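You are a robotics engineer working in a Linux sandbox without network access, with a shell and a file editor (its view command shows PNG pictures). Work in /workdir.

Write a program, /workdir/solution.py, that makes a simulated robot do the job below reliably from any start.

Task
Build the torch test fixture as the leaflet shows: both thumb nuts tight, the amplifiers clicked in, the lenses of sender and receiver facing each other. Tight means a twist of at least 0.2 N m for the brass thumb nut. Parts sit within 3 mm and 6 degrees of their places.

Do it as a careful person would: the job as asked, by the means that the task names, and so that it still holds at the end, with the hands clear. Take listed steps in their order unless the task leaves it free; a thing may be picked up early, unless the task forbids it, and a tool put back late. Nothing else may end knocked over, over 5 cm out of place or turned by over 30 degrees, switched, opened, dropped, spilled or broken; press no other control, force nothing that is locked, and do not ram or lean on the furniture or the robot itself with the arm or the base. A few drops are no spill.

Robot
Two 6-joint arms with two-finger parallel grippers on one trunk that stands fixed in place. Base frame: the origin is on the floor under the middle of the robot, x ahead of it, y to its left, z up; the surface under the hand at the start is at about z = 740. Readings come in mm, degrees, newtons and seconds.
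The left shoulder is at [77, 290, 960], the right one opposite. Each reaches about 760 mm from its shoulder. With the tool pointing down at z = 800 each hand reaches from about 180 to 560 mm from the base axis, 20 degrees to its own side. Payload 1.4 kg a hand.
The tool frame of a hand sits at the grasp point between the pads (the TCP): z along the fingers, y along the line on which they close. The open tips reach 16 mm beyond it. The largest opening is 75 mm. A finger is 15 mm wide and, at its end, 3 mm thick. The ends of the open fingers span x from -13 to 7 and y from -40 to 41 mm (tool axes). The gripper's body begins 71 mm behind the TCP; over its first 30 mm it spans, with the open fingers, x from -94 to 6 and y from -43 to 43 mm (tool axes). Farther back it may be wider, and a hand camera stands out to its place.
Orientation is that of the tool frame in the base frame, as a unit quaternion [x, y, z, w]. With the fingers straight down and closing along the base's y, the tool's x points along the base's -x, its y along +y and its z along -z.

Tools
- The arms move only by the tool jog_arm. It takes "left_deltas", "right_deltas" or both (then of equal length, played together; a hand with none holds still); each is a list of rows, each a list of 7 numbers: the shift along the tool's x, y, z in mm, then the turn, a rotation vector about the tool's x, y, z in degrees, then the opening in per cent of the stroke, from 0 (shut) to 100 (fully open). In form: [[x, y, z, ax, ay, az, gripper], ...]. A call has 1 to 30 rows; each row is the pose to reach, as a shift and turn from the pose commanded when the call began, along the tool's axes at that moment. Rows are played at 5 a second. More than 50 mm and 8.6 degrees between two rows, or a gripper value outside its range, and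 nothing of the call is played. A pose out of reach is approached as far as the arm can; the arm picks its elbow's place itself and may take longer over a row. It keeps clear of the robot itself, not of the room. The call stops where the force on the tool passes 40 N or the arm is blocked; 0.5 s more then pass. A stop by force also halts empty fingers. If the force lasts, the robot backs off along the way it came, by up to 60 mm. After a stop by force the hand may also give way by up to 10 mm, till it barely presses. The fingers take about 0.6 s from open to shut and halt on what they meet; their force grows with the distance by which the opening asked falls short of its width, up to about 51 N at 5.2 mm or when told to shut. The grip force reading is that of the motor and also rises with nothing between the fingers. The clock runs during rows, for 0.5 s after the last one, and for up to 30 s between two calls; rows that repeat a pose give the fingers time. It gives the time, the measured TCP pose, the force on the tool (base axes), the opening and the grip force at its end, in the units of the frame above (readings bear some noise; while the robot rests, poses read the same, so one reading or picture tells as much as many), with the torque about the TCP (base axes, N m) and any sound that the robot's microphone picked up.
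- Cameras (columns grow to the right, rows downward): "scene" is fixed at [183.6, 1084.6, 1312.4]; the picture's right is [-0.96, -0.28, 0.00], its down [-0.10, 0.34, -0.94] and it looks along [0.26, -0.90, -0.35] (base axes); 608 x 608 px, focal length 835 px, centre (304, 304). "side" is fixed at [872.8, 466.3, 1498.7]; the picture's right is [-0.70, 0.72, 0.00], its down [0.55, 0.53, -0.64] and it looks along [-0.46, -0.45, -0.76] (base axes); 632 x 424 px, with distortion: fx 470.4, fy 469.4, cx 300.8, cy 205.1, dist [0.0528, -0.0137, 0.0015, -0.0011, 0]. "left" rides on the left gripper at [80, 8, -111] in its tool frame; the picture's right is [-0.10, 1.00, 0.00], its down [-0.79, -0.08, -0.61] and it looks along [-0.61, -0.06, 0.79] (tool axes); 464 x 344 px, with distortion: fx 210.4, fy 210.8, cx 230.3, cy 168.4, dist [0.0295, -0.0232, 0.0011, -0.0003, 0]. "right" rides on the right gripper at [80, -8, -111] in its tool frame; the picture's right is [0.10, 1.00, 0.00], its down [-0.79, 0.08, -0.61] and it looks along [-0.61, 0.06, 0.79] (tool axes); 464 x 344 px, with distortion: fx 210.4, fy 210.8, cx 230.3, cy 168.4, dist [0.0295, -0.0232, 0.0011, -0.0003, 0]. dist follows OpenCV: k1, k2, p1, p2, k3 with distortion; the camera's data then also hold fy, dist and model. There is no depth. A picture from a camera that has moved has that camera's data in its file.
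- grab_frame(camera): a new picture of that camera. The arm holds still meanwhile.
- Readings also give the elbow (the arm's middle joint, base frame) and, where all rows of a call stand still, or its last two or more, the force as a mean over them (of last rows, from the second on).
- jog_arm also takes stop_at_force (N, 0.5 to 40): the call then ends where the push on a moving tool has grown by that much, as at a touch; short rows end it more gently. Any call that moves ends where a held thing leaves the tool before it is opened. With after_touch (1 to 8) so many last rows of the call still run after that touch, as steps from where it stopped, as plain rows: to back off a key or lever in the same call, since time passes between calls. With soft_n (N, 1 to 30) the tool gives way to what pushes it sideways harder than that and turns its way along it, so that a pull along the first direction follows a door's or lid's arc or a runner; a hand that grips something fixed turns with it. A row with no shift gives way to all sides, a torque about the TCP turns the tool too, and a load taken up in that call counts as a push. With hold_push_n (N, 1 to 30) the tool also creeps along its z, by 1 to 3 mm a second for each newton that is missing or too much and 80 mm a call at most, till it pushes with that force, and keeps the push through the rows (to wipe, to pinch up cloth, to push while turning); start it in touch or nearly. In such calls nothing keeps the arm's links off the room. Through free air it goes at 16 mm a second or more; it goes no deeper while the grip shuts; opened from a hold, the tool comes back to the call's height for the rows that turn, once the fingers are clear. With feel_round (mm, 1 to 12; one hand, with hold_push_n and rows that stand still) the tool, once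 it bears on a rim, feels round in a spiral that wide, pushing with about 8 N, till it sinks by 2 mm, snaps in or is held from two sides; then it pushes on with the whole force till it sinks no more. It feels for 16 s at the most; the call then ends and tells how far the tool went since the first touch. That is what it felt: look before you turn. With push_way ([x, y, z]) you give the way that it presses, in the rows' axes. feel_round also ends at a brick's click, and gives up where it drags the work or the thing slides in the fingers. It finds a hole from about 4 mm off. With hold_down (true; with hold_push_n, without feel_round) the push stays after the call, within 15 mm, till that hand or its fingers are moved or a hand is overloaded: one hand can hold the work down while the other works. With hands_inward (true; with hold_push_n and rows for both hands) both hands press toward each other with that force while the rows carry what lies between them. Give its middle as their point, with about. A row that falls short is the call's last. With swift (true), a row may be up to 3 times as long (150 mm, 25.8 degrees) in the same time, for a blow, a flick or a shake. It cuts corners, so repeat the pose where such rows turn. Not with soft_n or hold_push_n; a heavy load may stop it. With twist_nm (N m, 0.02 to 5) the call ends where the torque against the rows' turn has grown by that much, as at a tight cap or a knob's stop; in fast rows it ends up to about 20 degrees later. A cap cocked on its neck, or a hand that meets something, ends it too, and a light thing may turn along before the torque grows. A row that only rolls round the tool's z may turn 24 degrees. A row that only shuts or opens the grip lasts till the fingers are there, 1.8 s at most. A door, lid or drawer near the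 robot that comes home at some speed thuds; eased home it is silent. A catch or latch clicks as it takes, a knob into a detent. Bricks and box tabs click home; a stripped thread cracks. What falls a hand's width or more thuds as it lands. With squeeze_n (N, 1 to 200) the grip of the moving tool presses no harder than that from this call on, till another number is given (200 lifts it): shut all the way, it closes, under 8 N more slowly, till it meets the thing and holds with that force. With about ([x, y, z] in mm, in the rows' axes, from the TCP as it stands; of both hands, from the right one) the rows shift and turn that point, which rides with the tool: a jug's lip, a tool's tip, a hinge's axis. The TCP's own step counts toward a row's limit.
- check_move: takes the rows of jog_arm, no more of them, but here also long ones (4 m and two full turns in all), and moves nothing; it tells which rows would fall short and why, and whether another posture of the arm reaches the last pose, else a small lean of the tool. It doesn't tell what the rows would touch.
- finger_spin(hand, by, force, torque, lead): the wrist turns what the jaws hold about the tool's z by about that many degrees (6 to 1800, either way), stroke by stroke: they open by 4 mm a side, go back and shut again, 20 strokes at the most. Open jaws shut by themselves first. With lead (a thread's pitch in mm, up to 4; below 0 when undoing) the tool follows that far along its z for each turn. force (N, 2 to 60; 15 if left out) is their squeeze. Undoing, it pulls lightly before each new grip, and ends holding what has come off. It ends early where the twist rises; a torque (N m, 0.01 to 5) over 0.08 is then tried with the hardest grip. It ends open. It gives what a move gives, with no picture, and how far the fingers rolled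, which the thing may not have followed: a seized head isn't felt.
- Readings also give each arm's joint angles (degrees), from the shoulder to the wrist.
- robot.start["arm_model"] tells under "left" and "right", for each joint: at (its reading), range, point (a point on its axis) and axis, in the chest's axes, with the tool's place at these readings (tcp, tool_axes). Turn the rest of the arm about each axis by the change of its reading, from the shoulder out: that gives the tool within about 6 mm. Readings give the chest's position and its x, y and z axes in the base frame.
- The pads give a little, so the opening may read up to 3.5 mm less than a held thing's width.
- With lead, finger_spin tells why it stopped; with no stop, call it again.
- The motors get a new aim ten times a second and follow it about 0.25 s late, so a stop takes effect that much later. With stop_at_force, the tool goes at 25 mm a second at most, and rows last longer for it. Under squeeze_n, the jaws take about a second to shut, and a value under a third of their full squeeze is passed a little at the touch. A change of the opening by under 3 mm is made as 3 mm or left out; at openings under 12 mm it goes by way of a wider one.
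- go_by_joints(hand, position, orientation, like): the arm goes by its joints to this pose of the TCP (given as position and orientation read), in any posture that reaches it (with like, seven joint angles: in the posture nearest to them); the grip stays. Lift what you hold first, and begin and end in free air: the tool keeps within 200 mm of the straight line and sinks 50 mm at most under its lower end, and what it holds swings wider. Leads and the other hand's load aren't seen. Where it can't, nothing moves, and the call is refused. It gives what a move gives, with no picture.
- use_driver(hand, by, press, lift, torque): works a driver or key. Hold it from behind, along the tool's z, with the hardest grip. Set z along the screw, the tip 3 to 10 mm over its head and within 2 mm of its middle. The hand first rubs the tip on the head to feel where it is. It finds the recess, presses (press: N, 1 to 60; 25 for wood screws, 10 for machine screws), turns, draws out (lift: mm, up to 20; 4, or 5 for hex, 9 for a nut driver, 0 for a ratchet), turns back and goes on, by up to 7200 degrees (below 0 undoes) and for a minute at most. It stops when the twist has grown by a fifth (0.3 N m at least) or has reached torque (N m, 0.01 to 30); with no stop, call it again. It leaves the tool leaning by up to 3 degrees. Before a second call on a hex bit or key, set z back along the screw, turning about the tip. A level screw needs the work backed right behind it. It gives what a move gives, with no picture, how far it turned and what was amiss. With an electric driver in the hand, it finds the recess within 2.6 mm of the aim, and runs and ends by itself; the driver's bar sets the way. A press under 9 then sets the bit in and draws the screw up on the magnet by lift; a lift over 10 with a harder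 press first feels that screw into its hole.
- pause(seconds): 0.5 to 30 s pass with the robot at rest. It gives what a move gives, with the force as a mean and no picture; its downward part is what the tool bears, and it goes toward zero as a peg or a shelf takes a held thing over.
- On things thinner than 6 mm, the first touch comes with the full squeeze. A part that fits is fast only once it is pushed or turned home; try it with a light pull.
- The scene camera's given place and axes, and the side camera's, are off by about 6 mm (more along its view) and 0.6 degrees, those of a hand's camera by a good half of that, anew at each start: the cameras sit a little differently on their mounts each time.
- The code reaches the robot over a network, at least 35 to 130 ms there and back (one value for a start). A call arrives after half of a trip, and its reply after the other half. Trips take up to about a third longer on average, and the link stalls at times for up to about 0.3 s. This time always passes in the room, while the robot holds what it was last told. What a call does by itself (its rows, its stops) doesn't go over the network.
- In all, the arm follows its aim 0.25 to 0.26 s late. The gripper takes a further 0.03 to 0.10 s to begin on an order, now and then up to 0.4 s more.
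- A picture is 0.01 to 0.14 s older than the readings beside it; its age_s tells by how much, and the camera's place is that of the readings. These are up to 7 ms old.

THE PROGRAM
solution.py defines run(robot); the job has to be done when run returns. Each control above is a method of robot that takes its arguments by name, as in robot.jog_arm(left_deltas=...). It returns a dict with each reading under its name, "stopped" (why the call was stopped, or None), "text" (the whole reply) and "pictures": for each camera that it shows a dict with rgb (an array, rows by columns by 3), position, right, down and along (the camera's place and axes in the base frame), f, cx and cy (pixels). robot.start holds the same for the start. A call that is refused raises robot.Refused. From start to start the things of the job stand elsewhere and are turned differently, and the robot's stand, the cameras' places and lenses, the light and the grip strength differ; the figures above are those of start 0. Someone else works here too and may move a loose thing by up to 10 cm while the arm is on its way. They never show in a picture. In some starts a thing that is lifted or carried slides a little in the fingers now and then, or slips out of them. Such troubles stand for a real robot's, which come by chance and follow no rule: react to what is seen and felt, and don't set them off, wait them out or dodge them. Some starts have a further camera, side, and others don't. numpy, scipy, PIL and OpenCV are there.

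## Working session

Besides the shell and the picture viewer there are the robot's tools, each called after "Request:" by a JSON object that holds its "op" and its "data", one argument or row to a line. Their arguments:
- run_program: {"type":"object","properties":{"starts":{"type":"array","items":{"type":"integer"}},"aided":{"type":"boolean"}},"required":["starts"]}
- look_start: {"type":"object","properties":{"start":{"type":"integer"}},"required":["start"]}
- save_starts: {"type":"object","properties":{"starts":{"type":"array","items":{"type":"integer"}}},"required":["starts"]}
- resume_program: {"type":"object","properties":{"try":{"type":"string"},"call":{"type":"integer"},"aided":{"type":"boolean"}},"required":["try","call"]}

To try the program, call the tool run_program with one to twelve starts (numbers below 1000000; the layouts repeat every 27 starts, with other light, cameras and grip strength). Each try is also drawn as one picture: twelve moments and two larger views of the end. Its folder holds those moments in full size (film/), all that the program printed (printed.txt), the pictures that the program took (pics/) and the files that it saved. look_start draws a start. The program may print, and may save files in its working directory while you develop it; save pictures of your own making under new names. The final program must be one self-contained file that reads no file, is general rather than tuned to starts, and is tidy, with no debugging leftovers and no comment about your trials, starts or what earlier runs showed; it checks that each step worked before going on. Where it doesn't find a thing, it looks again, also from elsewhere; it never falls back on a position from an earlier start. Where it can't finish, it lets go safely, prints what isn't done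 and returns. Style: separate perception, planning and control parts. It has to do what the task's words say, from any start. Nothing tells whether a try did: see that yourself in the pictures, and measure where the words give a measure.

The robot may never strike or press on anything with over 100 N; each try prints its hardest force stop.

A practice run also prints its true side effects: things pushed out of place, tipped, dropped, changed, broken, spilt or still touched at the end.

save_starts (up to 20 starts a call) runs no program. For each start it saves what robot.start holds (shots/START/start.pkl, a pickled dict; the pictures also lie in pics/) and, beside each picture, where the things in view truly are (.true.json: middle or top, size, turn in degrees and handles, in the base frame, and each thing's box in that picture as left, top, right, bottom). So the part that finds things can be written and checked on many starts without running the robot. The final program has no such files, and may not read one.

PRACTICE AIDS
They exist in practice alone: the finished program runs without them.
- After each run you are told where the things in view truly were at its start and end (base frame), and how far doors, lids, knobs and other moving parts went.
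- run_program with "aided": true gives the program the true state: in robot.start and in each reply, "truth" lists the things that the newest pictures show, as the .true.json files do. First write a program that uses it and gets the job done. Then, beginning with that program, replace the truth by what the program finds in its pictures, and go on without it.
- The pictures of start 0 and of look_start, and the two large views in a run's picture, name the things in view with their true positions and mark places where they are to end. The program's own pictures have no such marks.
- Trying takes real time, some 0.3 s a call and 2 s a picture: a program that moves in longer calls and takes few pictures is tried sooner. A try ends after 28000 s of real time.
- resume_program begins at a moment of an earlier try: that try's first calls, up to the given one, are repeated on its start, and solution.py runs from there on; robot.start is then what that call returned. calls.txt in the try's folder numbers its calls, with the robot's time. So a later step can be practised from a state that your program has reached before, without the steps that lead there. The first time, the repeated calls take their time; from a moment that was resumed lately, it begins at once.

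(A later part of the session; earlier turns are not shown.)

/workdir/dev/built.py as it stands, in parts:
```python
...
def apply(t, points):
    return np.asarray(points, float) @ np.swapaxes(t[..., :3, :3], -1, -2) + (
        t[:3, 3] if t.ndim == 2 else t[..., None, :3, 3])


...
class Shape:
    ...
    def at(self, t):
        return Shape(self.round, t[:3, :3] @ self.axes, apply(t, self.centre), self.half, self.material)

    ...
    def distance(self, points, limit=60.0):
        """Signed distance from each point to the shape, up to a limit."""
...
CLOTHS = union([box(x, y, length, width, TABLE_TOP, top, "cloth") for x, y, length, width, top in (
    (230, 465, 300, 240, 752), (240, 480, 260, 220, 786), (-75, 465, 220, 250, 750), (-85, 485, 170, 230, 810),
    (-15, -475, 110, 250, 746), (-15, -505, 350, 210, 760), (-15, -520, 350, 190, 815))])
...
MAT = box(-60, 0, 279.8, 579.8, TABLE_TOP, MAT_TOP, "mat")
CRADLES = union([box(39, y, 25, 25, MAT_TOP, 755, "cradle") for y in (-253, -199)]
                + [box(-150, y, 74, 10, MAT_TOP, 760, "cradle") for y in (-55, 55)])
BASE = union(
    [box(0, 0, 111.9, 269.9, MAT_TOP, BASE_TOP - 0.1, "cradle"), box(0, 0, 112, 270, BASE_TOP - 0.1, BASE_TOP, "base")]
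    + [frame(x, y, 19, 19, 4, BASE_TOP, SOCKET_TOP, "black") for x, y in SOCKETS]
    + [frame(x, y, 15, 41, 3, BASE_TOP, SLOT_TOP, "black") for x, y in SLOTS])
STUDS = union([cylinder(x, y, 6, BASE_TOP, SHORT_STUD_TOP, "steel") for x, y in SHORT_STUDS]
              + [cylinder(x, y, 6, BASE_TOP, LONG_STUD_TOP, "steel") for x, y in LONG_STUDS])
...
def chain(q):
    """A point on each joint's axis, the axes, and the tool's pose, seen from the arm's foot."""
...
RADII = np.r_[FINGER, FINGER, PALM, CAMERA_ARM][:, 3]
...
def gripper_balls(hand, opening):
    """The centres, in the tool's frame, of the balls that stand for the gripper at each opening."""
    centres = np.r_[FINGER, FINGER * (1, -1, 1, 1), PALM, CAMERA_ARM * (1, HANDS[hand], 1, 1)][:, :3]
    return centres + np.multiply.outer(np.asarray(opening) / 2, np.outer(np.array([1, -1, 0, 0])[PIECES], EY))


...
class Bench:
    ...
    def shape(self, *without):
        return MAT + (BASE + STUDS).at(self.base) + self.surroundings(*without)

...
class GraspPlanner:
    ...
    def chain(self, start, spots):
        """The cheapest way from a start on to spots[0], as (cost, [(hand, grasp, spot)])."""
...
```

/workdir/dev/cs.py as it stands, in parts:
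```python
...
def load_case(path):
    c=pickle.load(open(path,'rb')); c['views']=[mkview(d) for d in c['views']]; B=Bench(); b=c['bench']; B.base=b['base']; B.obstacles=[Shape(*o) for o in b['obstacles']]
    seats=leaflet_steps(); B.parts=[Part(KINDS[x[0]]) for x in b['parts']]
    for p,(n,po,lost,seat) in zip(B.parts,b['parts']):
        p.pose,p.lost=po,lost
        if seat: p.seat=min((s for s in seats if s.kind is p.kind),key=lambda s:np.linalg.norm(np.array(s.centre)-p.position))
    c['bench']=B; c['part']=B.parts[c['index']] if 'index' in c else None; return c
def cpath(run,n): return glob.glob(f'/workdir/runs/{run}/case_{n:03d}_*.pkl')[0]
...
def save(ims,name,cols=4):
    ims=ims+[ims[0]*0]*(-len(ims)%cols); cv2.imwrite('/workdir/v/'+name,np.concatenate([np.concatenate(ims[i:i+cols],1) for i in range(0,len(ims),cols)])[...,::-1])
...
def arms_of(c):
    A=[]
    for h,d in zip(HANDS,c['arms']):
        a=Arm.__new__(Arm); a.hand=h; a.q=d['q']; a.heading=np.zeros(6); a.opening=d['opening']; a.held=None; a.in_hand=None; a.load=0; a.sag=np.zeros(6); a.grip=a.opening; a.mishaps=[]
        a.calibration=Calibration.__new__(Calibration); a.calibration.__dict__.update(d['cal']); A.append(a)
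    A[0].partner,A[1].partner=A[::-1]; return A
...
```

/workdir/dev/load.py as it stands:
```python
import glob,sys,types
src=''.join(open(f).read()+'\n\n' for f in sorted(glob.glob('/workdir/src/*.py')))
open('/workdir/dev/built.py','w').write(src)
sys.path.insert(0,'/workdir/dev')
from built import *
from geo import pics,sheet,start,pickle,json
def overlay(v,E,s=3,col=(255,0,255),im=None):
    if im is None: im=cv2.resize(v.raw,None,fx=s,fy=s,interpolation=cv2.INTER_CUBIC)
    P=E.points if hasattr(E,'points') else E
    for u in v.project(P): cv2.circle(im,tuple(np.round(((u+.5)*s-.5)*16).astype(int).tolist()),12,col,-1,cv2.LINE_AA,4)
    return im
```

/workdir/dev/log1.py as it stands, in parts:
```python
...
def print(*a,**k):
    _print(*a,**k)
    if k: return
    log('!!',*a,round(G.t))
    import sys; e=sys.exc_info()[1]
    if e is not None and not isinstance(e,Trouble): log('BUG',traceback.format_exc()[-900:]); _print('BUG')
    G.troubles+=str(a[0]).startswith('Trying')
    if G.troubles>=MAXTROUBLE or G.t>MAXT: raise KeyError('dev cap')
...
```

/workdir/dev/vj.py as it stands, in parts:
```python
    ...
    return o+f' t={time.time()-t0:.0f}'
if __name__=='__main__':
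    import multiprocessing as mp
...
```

View /workdir/v/t7.png

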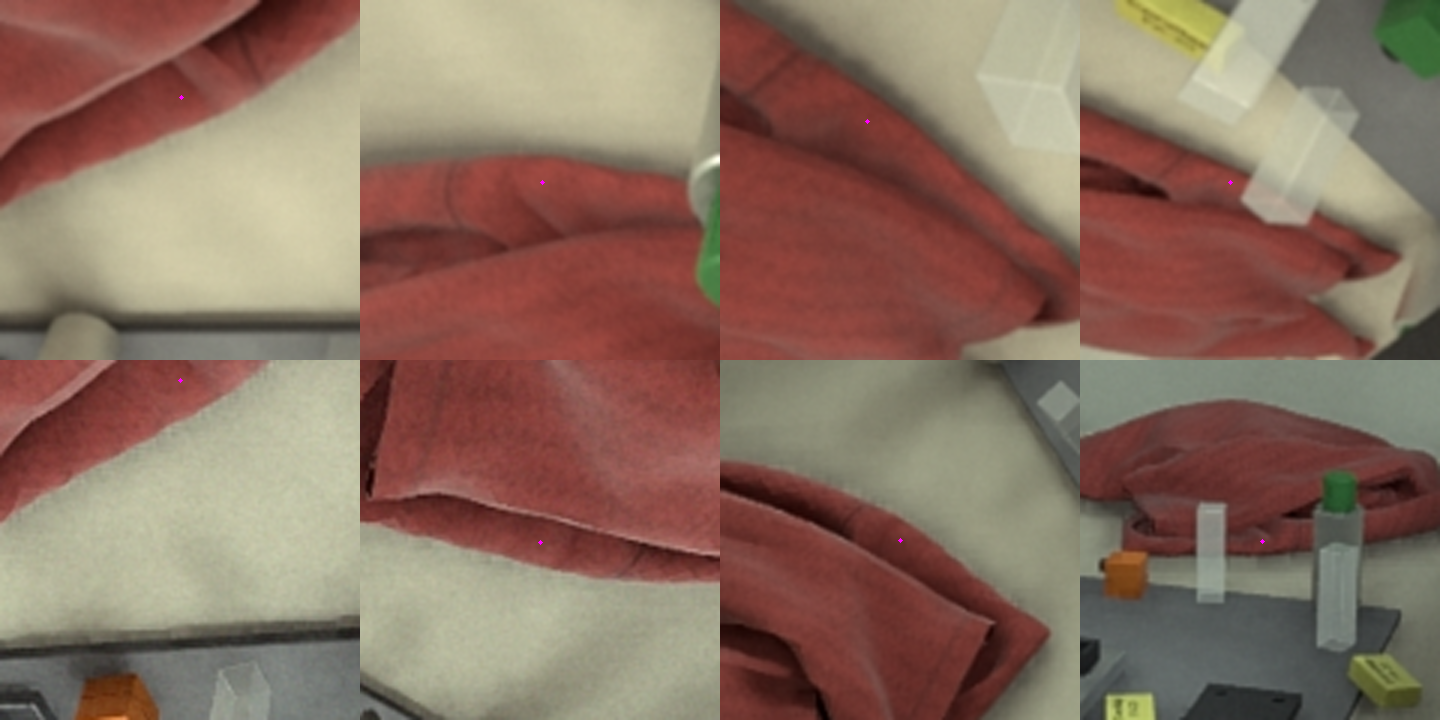

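```bash
cd /workdir; cat dev/lg.sh; for s in 218 222 221 240 198; do echo "#### $s"; dev/lg.sh runs/032_start$s/log.txt | grep -B7 -A3 '^!! Try' | cut -c1-165; done
```

```text
#!/bin/bash
sed 's/np.True_/1/g; s/np.False_/0/g; s/np.float64//g; s/array//g; s/  */ /g; s/\[ /[/g; s/ \]/]/g; s/ {}//; s/999999*[0-9]//g; s/000000*[0-9]//g' "$@"
#### 218
 carried True to [-170 240 761] tilt 2 over 12.81
 sight#28 nut Lss b 1.03 sh 0.28 lead 0 moved [19.1 -13.4 -4.0] 90 TRUE[1.3 3.4 4.0] t90/0 y-30
== nut [-1.0 115] t 524 call 264 | wall 1139 cpu 155 rob 511 pic 74/82
 sight#29 nut L b 1.14 sh 0.28 lead 12 moved [0.8 -0.0 -0.0] 0 TRUE[0.5 3.4 4.0] t90/0 y-30
 sight#30 nut Lss b 1.07 sh 0.32 lead 40 moved [-0.6 -0.9 0.0] 0 TRUE[1.1 4.3 4.0] t90/0 y-30
 pick left [-150 228 757] cost 2.05 tilt 15 w 26 
 at grasp [-0.2 -0.3 -0.1] [-0.2 -0.1 -0.1] n 3
!! Trying again: the fingers did not close on the brass thumb nut as they should 548
 recover 548.2
== nut [-1.0 115] t 552 call 279 | wall 1174 cpu 160 rob 537 pic 77/86
 sight#31 nut L b 1.09 sh 0.31 lead 9 moved [-0.7 -0.2 -0.0] 0 TRUE[-0.1 1.6 4.0] t90/0 y-30
--
 sight#109 rece Rss b 1.22 sh 0.34 lead 42 moved [0.1 1.1 1.2] 1 TRUE[-1.0 0.6 -0.2] t0/0 y91
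 SEATED rece [0.1 0.7 0.0] 0 TRUE[-1.3 1.3 1.0] t0/0 y91
== send [-32.8 -100] t 2022 call 1059 | wall 3596 cpu 280 rob 2642 pic 262/299
 sight#110 send Rss b -0.31 sh 0.01 lead 3 moved [-0.0 -0.5 -0.7] 120 TRUE[-83.2 51.6 -2.3] t0/90 y115
 sight#111 send R b -0.35 sh 0 lead 2 moved [0.0 0.0 0.0] 90 TRUE[-82.9 48.1 -0.0] t0/0 y115
 sight#112 send RR b -0.35 sh 0 lead 9 moved [0.0 0.0 -0.7] 180 TRUE[-83.3 51.1 -2.3] t0/90 y115
 sight#113 send RRR b -0.35 sh 0 lead 27 moved [0.0 0.0 -0.7] 180 TRUE[-83.3 51.1 -2.3] t0/90 y115
!! Trying again: the beam sender is not where it was 2058
 recover 2057.9
 sight none
 sight#115 post R b 2.13 sh 0.81 lead 99 moved [0.2 0.0 -0.4] 0 TRUE[-0.3 0.3 0.4] t0/0 y90
#### 222
 carried True to [-170 -140 762] tilt 49 over 14.05
 sight#68 ampl Rss b 1.48 sh 0.61 lead 63 moved [0.8 -0.4 0.5] 8 TRUE[0.4 -1.9 -1.0] t0/8 y-170
== ampl [-41.8 85.0] t 1644 call 821 | wall 3120 cpu 270 rob 2230 pic 178/217
 sight#69 ampl Lss b -0.3 sh 0.01 lead 5 moved [0.0 0.5 -1.4] 2 TRUE[15.4 -55.4 0.4] t0/9 y-169
 sight#70 ampl L b -0.35 sh 0 lead 5 moved [-0.2 -0.0 -0.5] 8 TRUE[15.6 -54.8 -0.5] t0/0 y-169
 sight#71 ampl LL b -0.35 sh 0 lead 5 moved [-0.2 -0.0 -0.5] 8 TRUE[15.6 -54.8 -0.5] t0/0 y-169
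 sight#72 ampl LLL b -0.35 sh 0 lead 4 moved [-0.2 -0.0 -0.5] 172 TRUE[15.6 -54.8 -0.5] t0/180 y-169
!! Trying again: the fibre amplifier is not where it was 1686
 recover 1685.5
== ampl [-41.8 85.0] t 1688 call 840 | wall 3170 cpu 273 rob 2271 pic 183/223
 find.. ampl
#### 221
 sight#5 buff Lss b 1.27 sh 0.35 lead 99 moved [-0.0 0.8 0.6] 0 TRUE[-1.0 -0.8 -0.6] t0/0 y142
 SEATED buff [-0.0 0.5 0.0] 0 TRUE[-1.0 0.0 0.0] t0/0 y142
== buff [33.0 115] t 199 call 97 | wall 686 cpu 113 rob 170 pic 29/29
 sight#6 buff Lss b -0.35 sh 0 lead 99 moved [0.0 0.0 0.0] 0 TRUE[38.2 38.9 -0.0] t0/0 y-124
 sight#7 buff L b -0.35 sh 0 lead 99 moved [0.0 0.0 0.0] 0 TRUE[38.2 38.9 -0.0] t0/0 y-124
 sight#8 buff LL b -0.35 sh 0 lead 99 moved [0.0 0.0 0.0] 0 TRUE[38.2 38.9 -0.0] t0/0 y-124
 sight#9 buff LLL b -0.35 sh 0 lead 99 moved [-0.1 0.0 0.0] 0 TRUE[38.3 38.9 -0.0] t0/0 y-124
!! Trying again: the buffer is not where it was 239
 recover 239.2
== buff [33.0 115] t 242 call 115 | wall 756 cpu 125 rob 207 pic 34/35
 find.. buff
--
 carried True to [-1.0 115 799] tilt 12 over 6.51
 peck 1 trim [-0.2 0.3 -0.1] 1 down 804.96 end [-1.0 -1.1 4.2 -0.3 0.3 -0.4] sag [0.0 0.0 0.0] c 275
 sink 1 [0.9 -1.6 14.7 -0.6 -0.7 -0.4] of 15 n 1
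 sight#30 nut Lss b 1.87 sh 0.58 lead 3 moved [-0.6 0.5 -4.5] 180 TRUE[0.6 -0.5 -1.5] t180/180 y179
 sight#31 nut L b 1.23 sh 0.37 lead 5 moved [-5.0 -7.5 1.2] 15 TRUE[5.0 7.5 -7.2] t180/15 y179
 sight#32 nut LL b 0.99 sh 0.31 lead 3 moved [-3.4 -2.8 0.2] 175 TRUE[3.4 2.8 -6.2] t180/175 y179
 sight#33 nut LLL b 0.87 sh 0.24 lead 0 moved [-3.3 -2.7 0.2] 175 TRUE[3.3 2.7 -6.2] t180/175 y179
!! Trying again: the brass thumb nut does not sit in its place 539
 recover 538.9
== nut [-1.0 115] t 542 call 294 | wall 1215 cpu 164 rob 555 pic 81/94
 sight#34 nut L b 1.35 sh 0.48 lead 1 moved [4.1 4.8 -2.7] 2 TRUE[-0.8 -2.1 -3.5] t180/176 y179
#### 240
 sight#54 ampl Lss b 1.31 sh 0.66 lead 63 moved [0.0 -0.0 -0.0] 0 TRUE[-2.5 0.5 -1.4] t86/86 y164
 sight#55 ampl L b 1.34 sh 0.6 lead 52 moved [-0.4 0.0 0.6] 3 TRUE[-2.0 0.5 -2.1] t86/83 y164
 sight#56 ampl Lss b 1.37 sh 0.54 lead 33 moved [-0.4 0.3 -0.0] 0 TRUE[-1.7 0.3 -2.1] t86/84 y164
 pick left [-209 -143 754] cost 8.7 tilt 7 w 27 
 at grasp [1.4 0.5 0.2] [0.3 0.1 0.1] n 3
 held#57 1 unseen TRUE[-2.7 1.2 -1.1] t86/84 y162
 holding 26 None
!! Trying again: there is no clear way 1350
 recover 1350.1
== ampl [-41.8 85.0] t 1358 call 662 | wall 2689 cpu 238 rob 1890 pic 131/170
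 held#58 1 [1.5 0.2 -1.3 0.1 -5.1 -0.2] TRUE[-1.1 -1.5 -1.9] t92/91 y-129
#### 198
 sight#11 buff Lss b 1.37 sh 0.51 lead 99 moved [0.0 0.1 -0.6] 0 TRUE[-0.0 -0.1 0.6] t0/0 y102
 SEATED buff [0.0 0.1 0.0] 0 TRUE[0.0 0.0 0.0] t0/0 y102
== buff [-1.0 115] t 293 call 136 | wall 764 cpu 125 rob 242 pic 41/41
 sight#12 buff Lss b -0.35 sh 0 lead 99 moved [0.3 -0.1 -0.0] 0 TRUE[-17.8 -51.6 -0.0] t0/0 y27
 sight#13 buff L b -0.35 sh 0 lead 99 moved [-0.0 -0.2 -0.0] 0 TRUE[-17.4 -51.5 -0.0] t0/0 y27
 sight#14 buff LL b -0.33 sh 0.01 lead 99 moved [0.6 0.1 -0.0] 0 TRUE[-18.1 -51.8 -0.0] t0/0 y27
 sight#15 buff LLL b -0.33 sh 0.01 lead 99 moved [0.6 0.1 -0.0] 0 TRUE[-18.1 -51.8 -0.0] t0/0 y27
!! Trying again: the buffer is not where it was 332
 recover 331.7
== buff [-1.0 115] t 334 call 154 | wall 820 cpu 137 rob 273 pic 46/47
 find.. buff
--
 held#43 1 [-0.3 -0.1 0.7 -0.1 0.0 0.1] TRUE[0.5 -1.0 -0.4] t179/178 y95
 carried True to [-150 160 757] tilt 24 over 13.4
 sight#44 nut Lss b 1.33 sh 0.48 lead 26 moved [-0.9 -0.1 0.0] 0 TRUE[0.5 -0.9 -0.0] t180/180 y95
== nut [33.0 -35.0] t 985 call 484 | wall 1843 cpu 188 rob 1148 pic 113/127
 sight#45 nut Lss b 1.39 sh 0.52 lead 9 moved [0.5 -0.3 -0.0] 0 TRUE[0.0 -0.6 -0.0] t180/180 y95
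 pick left [-149 159 757] cost 7.06 tilt 40 w 26 
 close_in failed left [6.5 18.1 18.6] q [3.5 58.8 80.3 67.3 25.3 -39.1] want [0.4 1.6 3.1 0.6 -0.2 -0.2] call 494
!! Trying again: the fingers do not get down to the part 1005
 recover 1005.2
== nut [33.0 -35.0] t 1007 call 495 | wall 1875 cpu 191 rob 1174 pic 116/130
 sight#46 nut L b 1.34 sh 0.52 lead 24 moved [0.1 -0.0 0.0] 0 TRUE[-0.1 -0.6 -0.0] t180/180 y95
--
 sight#50 nut Lss b 1.34 sh 0.47 lead 22 moved [0.1 -1.2 -0.0] 1 TRUE[1.6 -0.8 0.0] t90/90 y30
== nut [33.0 -35.0] t 1061 call 530 | wall 1961 cpu 198 rob 1244 pic 125/141
 sight#51 nut Lss b 1.38 sh 0.51 lead 24 moved [0.3 -0.9 -0.0] 0 TRUE[1.3 0.1 0.0] t90/90 y30
 pick left [-147 157 761] cost 3.13 tilt 30 w 26 
 at grasp [-0.4 0.2 -0.0] [0.2 -0.2 -0.2] n 4
 STOP stopped in row 6 (left hand): the held thing left the tool; the commanded pose is now the measured one 1080.5 call 541
 glide stopped in row 6 (left hand): left from [-28.2 55.7 84.5 65.0 -15.7 24.0] to [-28.2 53.0 84.5 67.7 -15.7 24.0] at [-28.2 53.0 84.5 68.4 -15.7 24.0] withdraw p
!! Trying again: stopped in row 6 (left hand): the held thing left the tool; the commanded pose is now the measured one 1080
 recover 1080.5
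== nut [33.0 -35.0] t 1084 call 544 | wall 1987 cpu 200 rob 1266 pic 127/144
 find.. nut
```

```bash
cd /workdir; dev/lg.sh runs/032_start221/log.txt | grep -n 'nut' | head -3; dev/lg.sh runs/032_start221/log.txt | awk '/^== nut/{f=1} f' | grep -v '^ stroke ' | head -60 | cut -c1-165; cat dev/m3.py
```

```text
12: nut ([92.1 -28.1 749] 1.23 17.66 TRUE[-3.1 0.1 1.0] t7/0 y-7)
13: nut ([121 280 749] 1.06 10.55 TRUE[0.9 -1.8 -0.0] t180/0 y-134)
93:== nut [-1.0 115] t 475 call 255 | wall 1121 cpu 157 rob 483 pic 70/81
== nut [-1.0 115] t 475 call 255 | wall 1121 cpu 157 rob 483 pic 70/81
 sight#27 nut Lss b 1.04 sh 0.28 lead 14 moved [-0.4 -0.5 -0.0] 0 TRUE[1.3 -1.3 -0.0] t180/0 y-134
 pick left [121 279 749] cost 1.91 tilt 10 w 26 
 at grasp [1.8 -0.3 0.1] [0.1 0.4 0.0] n 2
 held#28 1 unseen TRUE[0.8 -0.4 0.2] t180/0 y-134
 holding 24 None
 held#29 1 [0.6 0.1 3.4 -0.2 -0.4 0.0] TRUE[0.4 -0.8 3.5] t178/2 y178
 carried True to [-1.0 115 799] tilt 12 over 6.51
 peck 1 trim [-0.2 0.3 -0.1] 1 down 804.96 end [-1.0 -1.1 4.2 -0.3 0.3 -0.4] sag [0.0 0.0 0.0] c 275
 sink 1 [0.9 -1.6 14.7 -0.6 -0.7 -0.4] of 15 n 1
 sight#30 nut Lss b 1.87 sh 0.58 lead 3 moved [-0.6 0.5 -4.5] 180 TRUE[0.6 -0.5 -1.5] t180/180 y179
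 sight#31 nut L b 1.23 sh 0.37 lead 5 moved [-5.0 -7.5 1.2] 15 TRUE[5.0 7.5 -7.2] t180/15 y179
 sight#32 nut LL b 0.99 sh 0.31 lead 3 moved [-3.4 -2.8 0.2] 175 TRUE[3.4 2.8 -6.2] t180/175 y179
 sight#33 nut LLL b 0.87 sh 0.24 lead 0 moved [-3.3 -2.7 0.2] 175 TRUE[3.3 2.7 -6.2] t180/175 y179
!! Trying again: the brass thumb nut does not sit in its place 539
 recover 538.9
== nut [-1.0 115] t 542 call 294 | wall 1215 cpu 164 rob 555 pic 81/94
 sight#34 nut L b 1.35 sh 0.48 lead 1 moved [4.1 4.8 -2.7] 2 TRUE[-0.8 -2.1 -3.5] t180/176 y179
 sight#35 nut LL b 1.9 sh 0.75 lead 11 moved [3.1 2.7 -6.1] 3 TRUE[0.2 -0.0 -0.1] t180/178 y179
 sight#36 nut Lss b 1.47 sh 0.68 lead 19 moved [-0.2 -0.1 0.1] 1 TRUE[0.4 0.1 -0.2] t180/179 y179
 pick left [-1.4 115 799] cost 8 tilt 51 w 26 
 at grasp [-0.4 -0.6 0.5] [0.4 0.5 -0.3] n 4
 held#37 1 [0.2 0.0 -0.3 0.1 -0.1 -0.1] TRUE[0.5 0.7 -0.3] t179/178 y-180
 holding 24 None
 held#38 1 [0.1 0.1 -0.2 0.0 0.3 -0.0] TRUE[0.4 -0.4 -2.1] t90/90 y-10
 carried True to [-110 120 761] tilt 39 over 11.11
 sight#39 nut Lss b 1.33 sh 0.47 lead 22 moved [-0.2 0.1 -0.0] 0 TRUE[0.8 0.4 0.0] t90/90 y-9
== nut [-1.0 115] t 614 call 331 | wall 1333 cpu 188 rob 632 pic 92/106
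 sight#40 nut Lss b 1.18 sh 0.33 lead 18 moved [0.2 -0.0 0.0] 0 TRUE[-3.3 0.1 1.0] t7/0 y-7
 pick left [92.3 -28.1 749] cost 2.3 tilt 25 w 26 
 at grasp [-0.0 0.1 -1.2] [0.3 0.3 -0.0] n 3
 held#41 1 [-0.5 -0.1 -0.4 0.0 0.9 -0.0] TRUE[-2.8 0.5 0.6] t7/1 y-8
 holding 24.6 None
 held#42 1 [0.4 0.1 -0.5 -0.2 3.1 0.1] TRUE[-1.6 2.1 0.3] t4/1 y-50
 carried True to [-1.0 115 799] tilt 28 over 15.74
 peck 1 trim [-0.2 0.2 -0.1] 3 down 803.1 end [-1.2 1.5 7.9 -1.1 -2.8 -0.5] sag [0.1 0.0 0.1] c 356
 sink 1 [-1.0 2.8 9.2 -1.0 -2.9 -0.3] of 15 n 1
 sight#43 nut Lss b 1.94 sh 0.76 lead 46 moved [0.2 -0.2 0.3] 0 TRUE[-0.2 0.2 -0.3] t0/0 y-49
 SEATED nut [0.1 -0.1 6.0] 0 TRUE[0.0 0.0 6.0] t0/0 y-49
== nut [-1.0 115] t 668 call 363 | wall 1419 cpu 192 rob 705 pic 100/116
 strokes (left 195 tilt 0)
 at grasp [-0.8 1.0 -0.9] [-0.1 0.1 0.1] n 3
 sight#44 nut Lss b 1.81 sh 0.72 lead 37 moved [-0.3 -0.4 -0.3] 0 TRUE[0.1 0.5 0.1] t0/0 y27
 SEATED nut [-0.1 -0.3 2.2] 0 TRUE[0.0 0.0 2.0] t0/0 y27
 strokes (left 195 tilt 0)
 at grasp [-1.4 1.8 0.9] [0.1 0.2 0.3] n 3
 STOP stopped in row 9 (left hand): the torque grew by the amount asked; the commanded pose is now the measured one 901.1 call 451
 STOP stopped in row 4 (left hand): the torque grew by the amount asked; the commanded pose is now the measured one 908.3 call 456
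 sight#45 nut Lss b 1.6 sh 0.65 lead 42 moved [0.1 0.5 1.6] 0 TRUE[-0.0 -0.2 -1.6] t0/0 y-75
 SEATED nut [0.0 0.1 0.0] 0 TRUE[0.0 0.0 0.0] t0/0 y-75
== nut [33.0 -35.0] t 913 call 463 | wall 1902 cpu 197 rob 1174 pic 109/128
 sight#46 nut Rss b 1.35 sh 0.49 lead 19 moved [0.1 0.0 0.0] 2 TRUE[0.6 0.4 -0.0] t90/90 y-9
 pick right [-109 119 761] cost 3.27 tilt 45 w 26 
 at grasp [-0.0 -1.0 0.3] [0.6 -0.3 0.2] n 4
 held#47 1 [0.7 -0.1 -0.3 -0.0 0.9 -0.0] TRUE[0.4 1.3 -0.6] t90/89 y-10
 holding 24.4 None
 held#48 1 [-0.9 0.0 0.8 0.0 0.0 0.0] TRUE[-0.3 0.0 -0.7] t2/0 y-120
 carried True to [33.0 -35.0 799] tilt 44 over 8.68
 peck 1 trim [0.4 0.4 -0.0] 1 down 804.63 end [0.1 0.9 8.4 1.3 0.8 -0.3] sag [-0.0 0.0 0.0] c 490
 sink 1 [0.1 0.3 9.9 1.4 0.4 -0.0] of 15 n 1
from cs import *
import sys
run,a,b=sys.argv[1],int(sys.argv[2]),int(sys.argv[3])
np.set_printoptions(precision=2,suppress=True,linewidth=220)
for m in pickle.load(open(f'/workdir/runs/{run}/moves.pkl','rb')):
    if a<=m['call']<=b and 'q1' in m:
        A=np.array(m['aims'],float); print(m['call'],'/'.join(m['by'][-2:]),len(A),'dq',m['q1']-m['q0'],'aim-q',A[-1]-m['q1'],'goal-q',(m['goal']-m['q1']) if m['by'][-1]=='follow' else '','dp',twist_between(m['tool0'],m['tool1'])[:3].round(1))
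print(m['q1'])
```

```bash
cd /workdir; for s in 199 200 203 209; do echo "#### $s"; dev/lg.sh runs/032_start$s/log.txt | grep -v 'no hand can' | grep -B7 -A3 '^!! Try' | cut -c1-165; done
```

```text
#### 199
 stroke 107 0 e0 ([-1.3 0.6 1.9] 3) mz -0.14 op 24.4 z 799 1168
 stroke 107 0 e0 ([-0.2 1.4 1.1] 2) mz -0.14 op 24.4 z 799 1185
 stroke 107 0 e0 ([0.6 2.1 1.9] 2) mz -0.19 op 24.4 z 799 1203
 sight#29 nut Rss b 1.16 sh 0.3 lead 49 moved [0.2 0.3 0.7] 0 TRUE[0.1 -0.5 -0.7] t0/0 y42
 SEATED nut [-0.0 0.3 0.0] 0 TRUE[0.0 0.0 0.0] t0/0 y42
 strokes (right 105 tilt 40)
 close_in failed right [-4.7 -2.2 -2.2] q [15.0 65.9 46.2 46.9 -35.9 -51.4] want [0.0 -0.6 0.4 -0.9 -0.1 -0.0] call 561
!! Trying again: the fingers do not get down to the part 1226
 recover 1225.5
== nut [33.0 -35.0] t 1227 call 562 | wall 2645 cpu 136 rob 2054 pic 87/106
 strokes (right 90 tilt 40)
#### 200
 sight#7 buff Lss b 1.35 sh 0.49 lead 99 moved [0.0 0.4 0.8] 0 TRUE[-0.0 -0.4 -0.8] t0/0 y-113
 SEATED buff [0.0 0.2 0.0] 0 TRUE[0.0 0.0 0.0] t0/0 y-113
== buff [33.0 115] t 230 call 104 | wall 717 cpu 112 rob 181 pic 28/31
 sight#8 buff Lss b -0.35 sh 0 lead 99 moved [0.0 0.0 0.0] 0 TRUE[-4.1 91.9 -0.0] t0/0 y4
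 sight#9 buff L b -0.35 sh 0 lead 99 moved [0.0 0.0 0.0] 0 TRUE[-4.1 91.9 -0.0] t0/0 y4
 sight#10 buff LL b -0.35 sh 0 lead 99 moved [-0.0 0.2 0.0] 0 TRUE[-4.1 91.7 -0.0] t0/0 y4
 sight#11 buff LLL b -0.35 sh 0 lead 99 moved [-0.0 0.2 0.0] 0 TRUE[-4.1 91.7 -0.0] t0/0 y4
!! Trying again: the buffer is not where it was 271
 recover 271.3
== buff [33.0 115] t 274 call 122 | wall 789 cpu 123 rob 219 pic 33/37
 find.. buff
--
 stroke 181 0 e0 ([1.2 -0.2 1.3] 1) mz -0.08 op 24.5 z 799.96 1004
 stroke 182 0 e0 ([1.5 -1.1 0.2] 1) mz -0.12 op 24.3 z 799.46 1020
 stroke 182 0 e0 ([1.7 0.1 0.9] 1) mz -0.22 op 24.3 z 799 1036
 STOP stopped in row 5 (left hand): the torque grew by the amount asked; the commanded pose is now the measured one 1046.3 call 487
 stroke 26 1 e0 ([2.1 -0.2 1.1] 1) mz -0.21 op 24.5 z 799 1048
 STOP stopped in row 3 (left hand): the torque grew by the amount asked; the commanded pose is now the measured one 1053.1 call 492
 SHORT left hand out of reach, approached as far as the arm can: row 1 (row 1: the arm can't take that pose from this posture; short by 0.0 mm and 3.0 degrees) 1054.
!! Trying again: a move fell short 1054
 recover 1054.3
== nut [33.0 -35.0] t 1057 call 495 | wall 2201 cpu 171 rob 1477 pic 98/124
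 strokes (left 180 tilt 15)
--
 sink 1 [-0.8 1.0 14.7 1.3 -0.9 -0.5] of 14 n 1
 sight#107 post Rss b 2.26 sh 0.87 lead 99 moved [0.4 -0.1 -0.8] 0 TRUE[-0.6 0.4 0.8] t0/0 y0
 SEATED post [0.2 -0.0 0.0] 0 TRUE[-0.2 0.3 0.0] t0/0 y0
== rece [33.3 -100] t 1964 call 1059 | wall 3663 cpu 290 rob 2672 pic 234/299
 sight#108 rece Rss b 1.44 sh 0.38 lead 28 moved [-0.4 -0.6 0.2] 5 TRUE[-0.2 -0.6 0.4] t25/26 y147
 pick right [-216 -65.8 757] cost 3.11 tilt 5 w 30.6 
 at grasp [-1.3 1.5 0.9] [0.3 -0.6 0.1] n 4
!! Trying again: the fingers did not close on the beam receiver as they should 1981
 recover 1980.7
 sight none
 sight#110 post R b 1.22 sh 0.44 lead 99 moved [-0.1 -0.1 -0.5] 1 TRUE[-0.3 0.5 0.5] t0/0 y180
--
 pick right [-149 160 760] cost 4.47 tilt 50 w 24.6 
 at grasp [0.2 -0.9 -0.0] [-0.2 -0.1 -0.1] n 3
 held#139 1 [0.1 -0.0 -0.3 0.0 0.3 -0.0] TRUE[0.7 0.5 0.0] t89/89 y-30
 holding 24.1 None
 held#140 1 [0.5 0.1 0.8 -0.1 0.1 0.1] TRUE[0.6 0.8 -0.7] t7/3 y-30
 carried True to [-170 -260 761] tilt 37 over 23.57
 glide the arm did not arrive right from [37.5 52.8 89.1 72.6 15.1 -17.2] to [37.5 59.6 89.1 72.6 15.1 -17.2] at [37.6 53.9 87.3 75.4 15.1 -17.2] rise set_down
!! Trying again: the arm did not arrive 2365
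 recover 2365.4
== send [-32.8 -100] t 2368 call 1281 | wall 4278 cpu 360 rob 3156 pic 289/369
 held#141 1 [-0.4 0.2 0.5 -0.0 -1.4 0.1] TRUE[1.1 0.1 -0.0] t4/2 y-111
#### 203
 sight#24 plat Lss b 1.83 sh 0.74 lead 99 moved [-0.1 -0.1 0.1] 0 TRUE[0.2 -0.2 0.0] t0/0 y-90
 pick left [-150 0.2 764] cost 1.94 tilt 15 w 56 
 at grasp [0.7 -1.7 -0.0] [0.2 0.0 -0.2] n 3
 held#25 1 [0.4 -0.1 -0.2 0.1 -0.2 0.1] TRUE[0.1 -0.3 -0.4] t0/1 y-90
 holding 55.5 None
 STOP stopped in row 5 (left hand): the held thing left the tool; the commanded pose is now the measured one 459.6 call 226
 glide stopped in row 5 (left hand): left from [-31.7 27.7 115 28.4 14.6 58.3] to [-17.3 53.2 60.6 60.5 16.0 73.3] at [-31.4 20.6 106 44.3 14.7 59.1] travel carry
!! Trying again: stopped in row 5 (left hand): the held thing left the tool; the commanded pose is now the measured one 460
 recover 459.6
== plat [16.0 40.0] t 464 call 229 | wall 1002 cpu 131 rob 427 pic 62/69
 find.. plat
#### 209
 pick left [-145 158 761] cost 3.16 tilt 40 w 26 
 at grasp [-0.1 0.1 0.7] [-0.5 0.6 -0.1] n 4
 held#46 1 [-0.0 0.1 -0.1 0.0 2.9 -0.0] TRUE[-0.0 1.3 -0.3] t90/93 y10
 holding 24.4 None
 heard thud 1041.7
 STOP stopped in row 7 (left hand): the held thing left the tool; the commanded pose is now the measured one 1041.7 call 526
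 glide stopped in row 7 (left hand): left from [25.5 33.2 133 30.4 35.2 -68.0] to [-27.5 27.2 123 -23.7 0.3 -0.0] at [26.5 11.0 129 57.6 34.7 -65.5] travel carry
!! Trying again: stopped in row 7 (left hand): the held thing left the tool; the commanded pose is now the measured one 1042
 recover 1041.7
== nut [33.0 -35.0] t 1045 call 529 | wall 1982 cpu 201 rob 1241 pic 113/142
 find.. nut
--
 peck 0 trim [-0.4 0.2 0.0] 1 down 808.24 end [-0.1 1.5 0.1 0.9 -0.8 -0.3] sag [-0.2 0.0 -0.0] c 635
 held#55 1 unseen TRUE[2.3 3.0 -0.6] t60/1 y120
 peck 0 trim [-0.5 0.9 -0.1] 3 down 808.7 end [-1.8 1.4 -2.9 -0.3 -0.3 -0.4] sag [-0.2 0.0 -0.0] c 650
 peck 0 trim [-0.2 0.2 0.0] 3 down 808.2 end [-3.6 -0.4 -0.6 -0.0 0.6 -0.1] sag [-0.3 -0.0 -0.0] c 658
 held#56 1 unseen TRUE[-0.0 -2.8 -0.6] t60/1 y-30
 carried True to [-110 260 757] tilt 4 over 11.63
 sight#57 nut Lss b 1.36 sh 0.49 lead 3 moved [-4.1 -14.1 0.0] 0 TRUE[0.1 -0.4 -0.0] t0/0 y-42
!! Trying again: the brass thumb nut does not go in 1299
 recover 1299.3
== nut [33.0 -35.0] t 1302 call 679 | wall 2429 cpu 214 rob 1652 pic 137/174
 sight#58 nut L b 1.72 sh 0.62 lead 45 moved [-0.1 -0.3 0.0] 0 TRUE[0.2 -0.1 -0.0] t0/0 y-42
```

```bash
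cd /workdir/dev; export OMP_NUM_THREADS=1; grep -h "sink . .* of 15 " ../runs/0{25,26,27,28,31,32}*/log.txt | sed 's/\[/ /' | awk '{print $5}' | sort -n | tr '\n' ' '; echo; python3 m3.py 032_start198 486 495; python3 m3.py 032_start200 1270 1282
```

```text
7.5 7.7 8.9 9.0 9.0 9.1 9.1 9.2 9.2 9.4 9.4 9.5 9.5 9.5 9.5 9.6 9.6 9.7 9.7 9.7 9.8 9.8 9.8 9.8 9.8 9.8 9.9 9.9 9.9 9.9 9.9 9.9 9.9 10.0 10.0 10.1 10.1 10.1 10.1 10.1 10.2 10.2 10.2 10.2 10.3 10.3 10.3 10.3 10.4 10.4 10.4 10.5 10.5 10.5 10.6 10.7 11.0 11.1 11.1 11.3 11.5 11.5 14.7 
489 close_in/trim 11 dq [-0.04  0.03 -0.03  0.36 -1.38 -0.73] aim-q [ 0.04 -0.18 -0.22 -0.28  0.06  0.24] goal-q  dp [-2.1  2.8 -1.2]
490 reach/follow 7 dq [ 0.16  1.4  -1.02 -6.84  0.89  1.22] aim-q [ 0.22  2.27  0.77  2.67 -0.02 -0.05] goal-q [ 0.22  2.42  1.02  2.67 -0.02 -0.05] dp [ 21.7   0.7 -20.9]
491 reach/follow 8 dq [ 0.01  0.39 -0.86  1.7   0.01  0.22] aim-q [ 0.22  2.65  0.61  2.03  0.03 -0.11] goal-q [ 0.22  2.8   0.86  2.03  0.03 -0.11] dp [-1.7  0.   3. ]
492 reach/follow 8 dq [-0.04  0.81 -1.59  0.88  0.09 -0.01] aim-q [ 0.28  2.5   1.34  2.07 -0.    0.04] goal-q [ 0.28  2.65  1.59  2.07 -0.    0.04] dp [ 3.7 -0.2 -0.1]
493 close_in/relax 1 dq [-0.16 -0.18  0.   -0.24  0.06 -0.02] aim-q [ 0.16  0.03 -0.25  0.24 -0.06  0.02] goal-q  dp [ 1.1 -1.   0.5]
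494 withdraw/follow 6 dq [ 0.04 -2.56 -0.03  3.22 -0.15  0.32] aim-q [ 0.08 -0.16 -0.24 -0.32  0.06 -0.07] goal-q [ 0.08 -0.01  0.01 -0.32  0.06 -0.07] dp [-2.   0.6 20.6]
495 travel/follow 13 dq [-17.06 -35.82  42.34 -41.88 -45.03 -40.78] aim-q [-0.01 -0.19 -0.23  1.45  0.86  1.04] goal-q [-0.01 -0.04  0.02  1.45  0.86  1.04] dp [-3.9 12.9  5.9]
[-14.88 -35.23  99.68  81.01   0.1   -0.1 ]
1272 reach/follow 6 dq [-0.05  0.06 -0.21  0.03  0.09 -0.5 ] aim-q [-0.15  2.2  -0.04 -0.89  0.08  0.12] goal-q [-0.15  2.38  0.21 -1.04  0.04  0.12] dp [1.3 0.  0.1]
1273 reach/follow 6 dq [ 0.02  0.15 -0.35  0.42 -0.02  0.33] aim-q [-0.17  2.23  0.1  -1.08  0.11 -0.2 ] goal-q [-0.17  2.41  0.35 -1.23  0.07 -0.2 ] dp [-0.1  0.5  0.7]
1274 reach/follow 6 dq [-0.02  0.21 -0.53  0.67  0.01 -0.15] aim-q [-0.15  2.31  0.28 -1.38  0.1  -0.08] goal-q [-0.15  2.49  0.53 -1.54  0.07 -0.08] dp [0.5 0.1 1.3]
1275 rise/follow 22 dq [ 0.14  1.09 -1.84  2.74 -0.03 -0.01] aim-q [-0.14  5.56  1.59 -2.57  0.07  0.01] goal-q [-0.14  5.73  1.84 -2.74  0.03  0.01] dp [-0.8  0.3  4.3]
1277 rise/follow 10 dq [-0.05  0.03 -0.02  0.07  0.04  0.01] aim-q [-0.14  5.52  1.61 -2.65  0.01 -0.  ] goal-q [-0.14  5.69  1.86 -2.81 -0.03 -0.  ] dp [ 0.1 -0.3 -0. ]
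1280 withdraw/follow 6 dq [ 0.02 -2.52 -0.    3.16 -0.01 -0.08] aim-q [ 0.01 -0.56 -0.26 -0.43  0.09 -0.01] goal-q [ 0.01 -0.38 -0.   -0.58  0.05 -0.01] dp [-2.  -1.4 20.1]
1281 travel/follow 21 dq [-29.49   2.4    7.55 -11.97 -32.1   41.27] aim-q [ 0.05  0.16 -0.57  0.78  0.45 -0.85] goal-q [ 0.05  0.33 -0.32  0.63  0.49 -0.85] dp [ -2.7 -13.6 -45.9]
[-15.06 -35.09  99.78  81.17  -0.01  -0.5 ]
```

```bash
cd /workdir/dev; export OMP_NUM_THREADS=1; cat > x2.py <<'E'
from cs import *
import sys
def rep(run,case,call):
    c=load_case(cpath(run,case)); B=c['bench']; m=[m for m in pickle.load(open(f'/workdir/runs/{run}/moves.pkl','rb')) if m['call']==call][0]
    T=m['tool1']; a=[a for a in arms_of(c) if a.hand==m['hand']][0]; print(run,m['hand'],T,a.opening,m['F'])
    pts=apply(T,gripper_balls(a.hand,a.opening)); P,_,_=chain(m['q1']); P=apply(a.calibration.stand,P); print('joints',P)
    for n,s in [(p.kind.name,p.kind.shape.at(p.pose)) for p in B.parts if not p.lost]+[('base',(BASE+STUDS).at(B.base)),('cloth',CLOTHS),('mat',MAT),('cr',CRADLES)]+[(f'ob{i}',o) for i,o in enumerate(B.obstacles)]:
        g=s.distance(pts)-RADII; i=np.argmin(g)
        if g[i]<30: print(' ',n,round(g[i],1),'ball',gripper_balls(a.hand,a.opening)[i],RADII[i],'at',pts[i])
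    for t in c['truth']:
        if np.linalg.norm(np.array(t['centre'])-c['F']-T[:3,3])<200: print('  true',t['name'],np.array(t['centre'])-c['F'],t.get('tilt'))
    return c
if __name__=='__main__':
    c=rep('032_start198',45,492); d=rep('032_start200',140,1275)
    save([cv2.resize(v.raw,(640,480)) for v in c['views']+d['views']],'t7.png',3)
E
python3 x2.py
```

```text
032_start198 left [[  -0.6   -0.7   -0.4 -120.8]
 [  -0.5    0.7   -0.4  163.8]
 [   0.6   -0.1   -0.8  776.5]
 [   0.     0.     0.     1. ]] 38.6 [0.8, -0.2, 4.3]
joints [[-445.1  234.9  958.5]
 [-425.1  236.3  958.7]
 [-200.6  251.2 1096.8]
 [   5.6  264.9  952.2]
 [ -27.1  262.7  885.8]
 [ -27.1  262.7  885.8]]
  nest plate 18.0 ball [ -44.    0. -112.] 42.0 at [-50.9 237.9 840.6]
  head nest 8.0 ball [-88. -38. -73.] 6.0 at [-13.1 217.1 785.5]
  beam sender 18.0 ball [ -44.    0. -112.] 42.0 at [-50.9 237.9 840.6]
  beam receiver 18.0 ball [ -44.    0. -112.] 42.0 at [-50.9 237.9 840.6]
  fibre amplifier 18.0 ball [ -44.    0. -112.] 42.0 at [-50.9 237.9 840.6]
  fibre amplifier 18.0 ball [ -44.    0. -112.] 42.0 at [-50.9 237.9 840.6]
  brass thumb nut 18.0 ball [ -44.    0. -112.] 42.0 at [-50.9 237.9 840.6]
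  brass thumb nut 2.5 ball [ 4.6 21.  14.7] 1.6756756756756754 at [-144.   169.7  766.2]
  buffer 18.0 ball [ -44.    0. -112.] 42.0 at [-50.9 237.9 840.6]
  buffer 18.0 ball [ -44.    0. -112.] 42.0 at [-50.9 237.9 840.6]
  buffer 18.0 ball [ -44.    0. -112.] 42.0 at [-50.9 237.9 840.6]
  buffer 18.0 ball [ -44.    0. -112.] 42.0 at [-50.9 237.9 840.6]
  setting gauge 18.0 ball [ -44.    0. -112.] 42.0 at [-50.9 237.9 840.6]
  barrel holder 14.4 ball [ -44.    0. -112.] 42.0 at [-50.9 237.9 840.6]
  acrylic post 18.0 ball [ -44.    0. -112.] 42.0 at [-50.9 237.9 840.6]
  acrylic post 18.0 ball [ -44.    0. -112.] 42.0 at [-50.9 237.9 840.6]
  base 18.0 ball [ -44.    0. -112.] 42.0 at [-50.9 237.9 840.6]
  cloth 18.0 ball [ -44.    0. -112.] 42.0 at [-50.9 237.9 840.6]
  mat 9.2 ball [-7.7 21.  14.7] 1.6756756756756754 at [-136.6  176.3  758.9]
  cr 18.0 ball [ -44.    0. -112.] 42.0 at [-50.9 237.9 840.6]
  ob0 18.0 ball [ -44.    0. -112.] 42.0 at [-50.9 237.9 840.6]
  ob1 18.0 ball [ -44.    0. -112.] 42.0 at [-50.9 237.9 840.6]
  true buffer [ -1. 115. 772.] 0
  true buffer [ 33. 115. 772.] 0
  true nest plate [ 15.  40. 786.] 0
  true barrel holder [ 12. 275. 784.] 0
  true head nest [ 11. 191. 762.] 0
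  true brass thumb nut [ -1. 115. 799.] 0
  true brass thumb nut [-149.  158.  757.] 180
  true fibre amplifier [-216.   68.  751.] 71
  true fixture kit board [-60.   0. 750.] 0
032_start200 right [[  -0.4   -0.9   -0.3 -156.3]
 [  -0.7    0.5   -0.5 -244.2]
 [   0.6   -0.    -0.8  801.5]
 [   0.     0.     0.     1. ]] 24.1 [-3.9, -3.1, 11.6]
joints [[-397.6 -361.   957.7]
 [-381.7 -348.8  957.8]
 [-214.  -218.3 1114.4]
 [ -54.3  -96.2  962. ]
 [ -88.7 -123.2  902.3]
 [ -88.7 -123.2  902.3]]
  nest plate 18.0 ball [ -44.    0. -112.] 42.0 at [-104.7 -153.3  861.2]
  head nest 18.0 ball [ -44.    0. -112.] 42.0 at [-104.7 -153.3  861.2]
  beam sender -0.5 ball [-11.1 -14.2  11. ] 2.1756756756756754 at [-143.  -249.8  786. ]
  beam receiver 18.0 ball [ -44.    0. -112.] 42.0 at [-104.7 -153.3  861.2]
  fibre amplifier 18.0 ball [ -44.    0. -112.] 42.0 at [-104.7 -153.3  861.2]
  fibre amplifier 18.0 ball [ -44.    0. -112.] 42.0 at [-104.7 -153.3  861.2]
  brass thumb nut 18.0 ball [ -44.    0. -112.] 42.0 at [-104.7 -153.3  861.2]
  brass thumb nut 18.0 ball [ -44.    0. -112.] 42.0 at [-104.7 -153.3  861.2]
  buffer 18.0 ball [ -44.    0. -112.] 42.0 at [-104.7 -153.3  861.2]
  buffer 18.0 ball [ -44.    0. -112.] 42.0 at [-104.7 -153.3  861.2]
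  buffer 18.0 ball [ -44.    0. -112.] 42.0 at [-104.7 -153.3  861.2]
  buffer 18.0 ball [ -44.    0. -112.] 42.0 at [-104.7 -153.3  861.2]
  setting gauge 18.0 ball [ -44.    0. -112.] 42.0 at [-104.7 -153.3  861.2]
  barrel holder 18.0 ball [ -44.    0. -112.] 42.0 at [-104.7 -153.3  861.2]
  acrylic post 18.0 ball [ -44.    0. -112.] 42.0 at [-104.7 -153.3  861.2]
  acrylic post 18.0 ball [ -44.    0. -112.] 42.0 at [-104.7 -153.3  861.2]
  base 18.0 ball [ -44.    0. -112.] 42.0 at [-104.7 -153.3  861.2]
  cloth 18.0 ball [ -44.    0. -112.] 42.0 at [-104.7 -153.3  861.2]
  mat 18.0 ball [ -44.    0. -112.] 42.0 at [-104.7 -153.3  861.2]
  cr 18.0 ball [ -44.    0. -112.] 42.0 at [-104.7 -153.3  861.2]
  ob0 18.0 ball [ -44.    0. -112.] 42.0 at [-104.7 -153.3  861.2]
  ob1 18.0 ball [ -44.    0. -112.] 42.0 at [-104.7 -153.3  861.2]
  true acrylic post [-30. -98. 796.] 5
  true beam sender [-158. -247.  784.] 7
```

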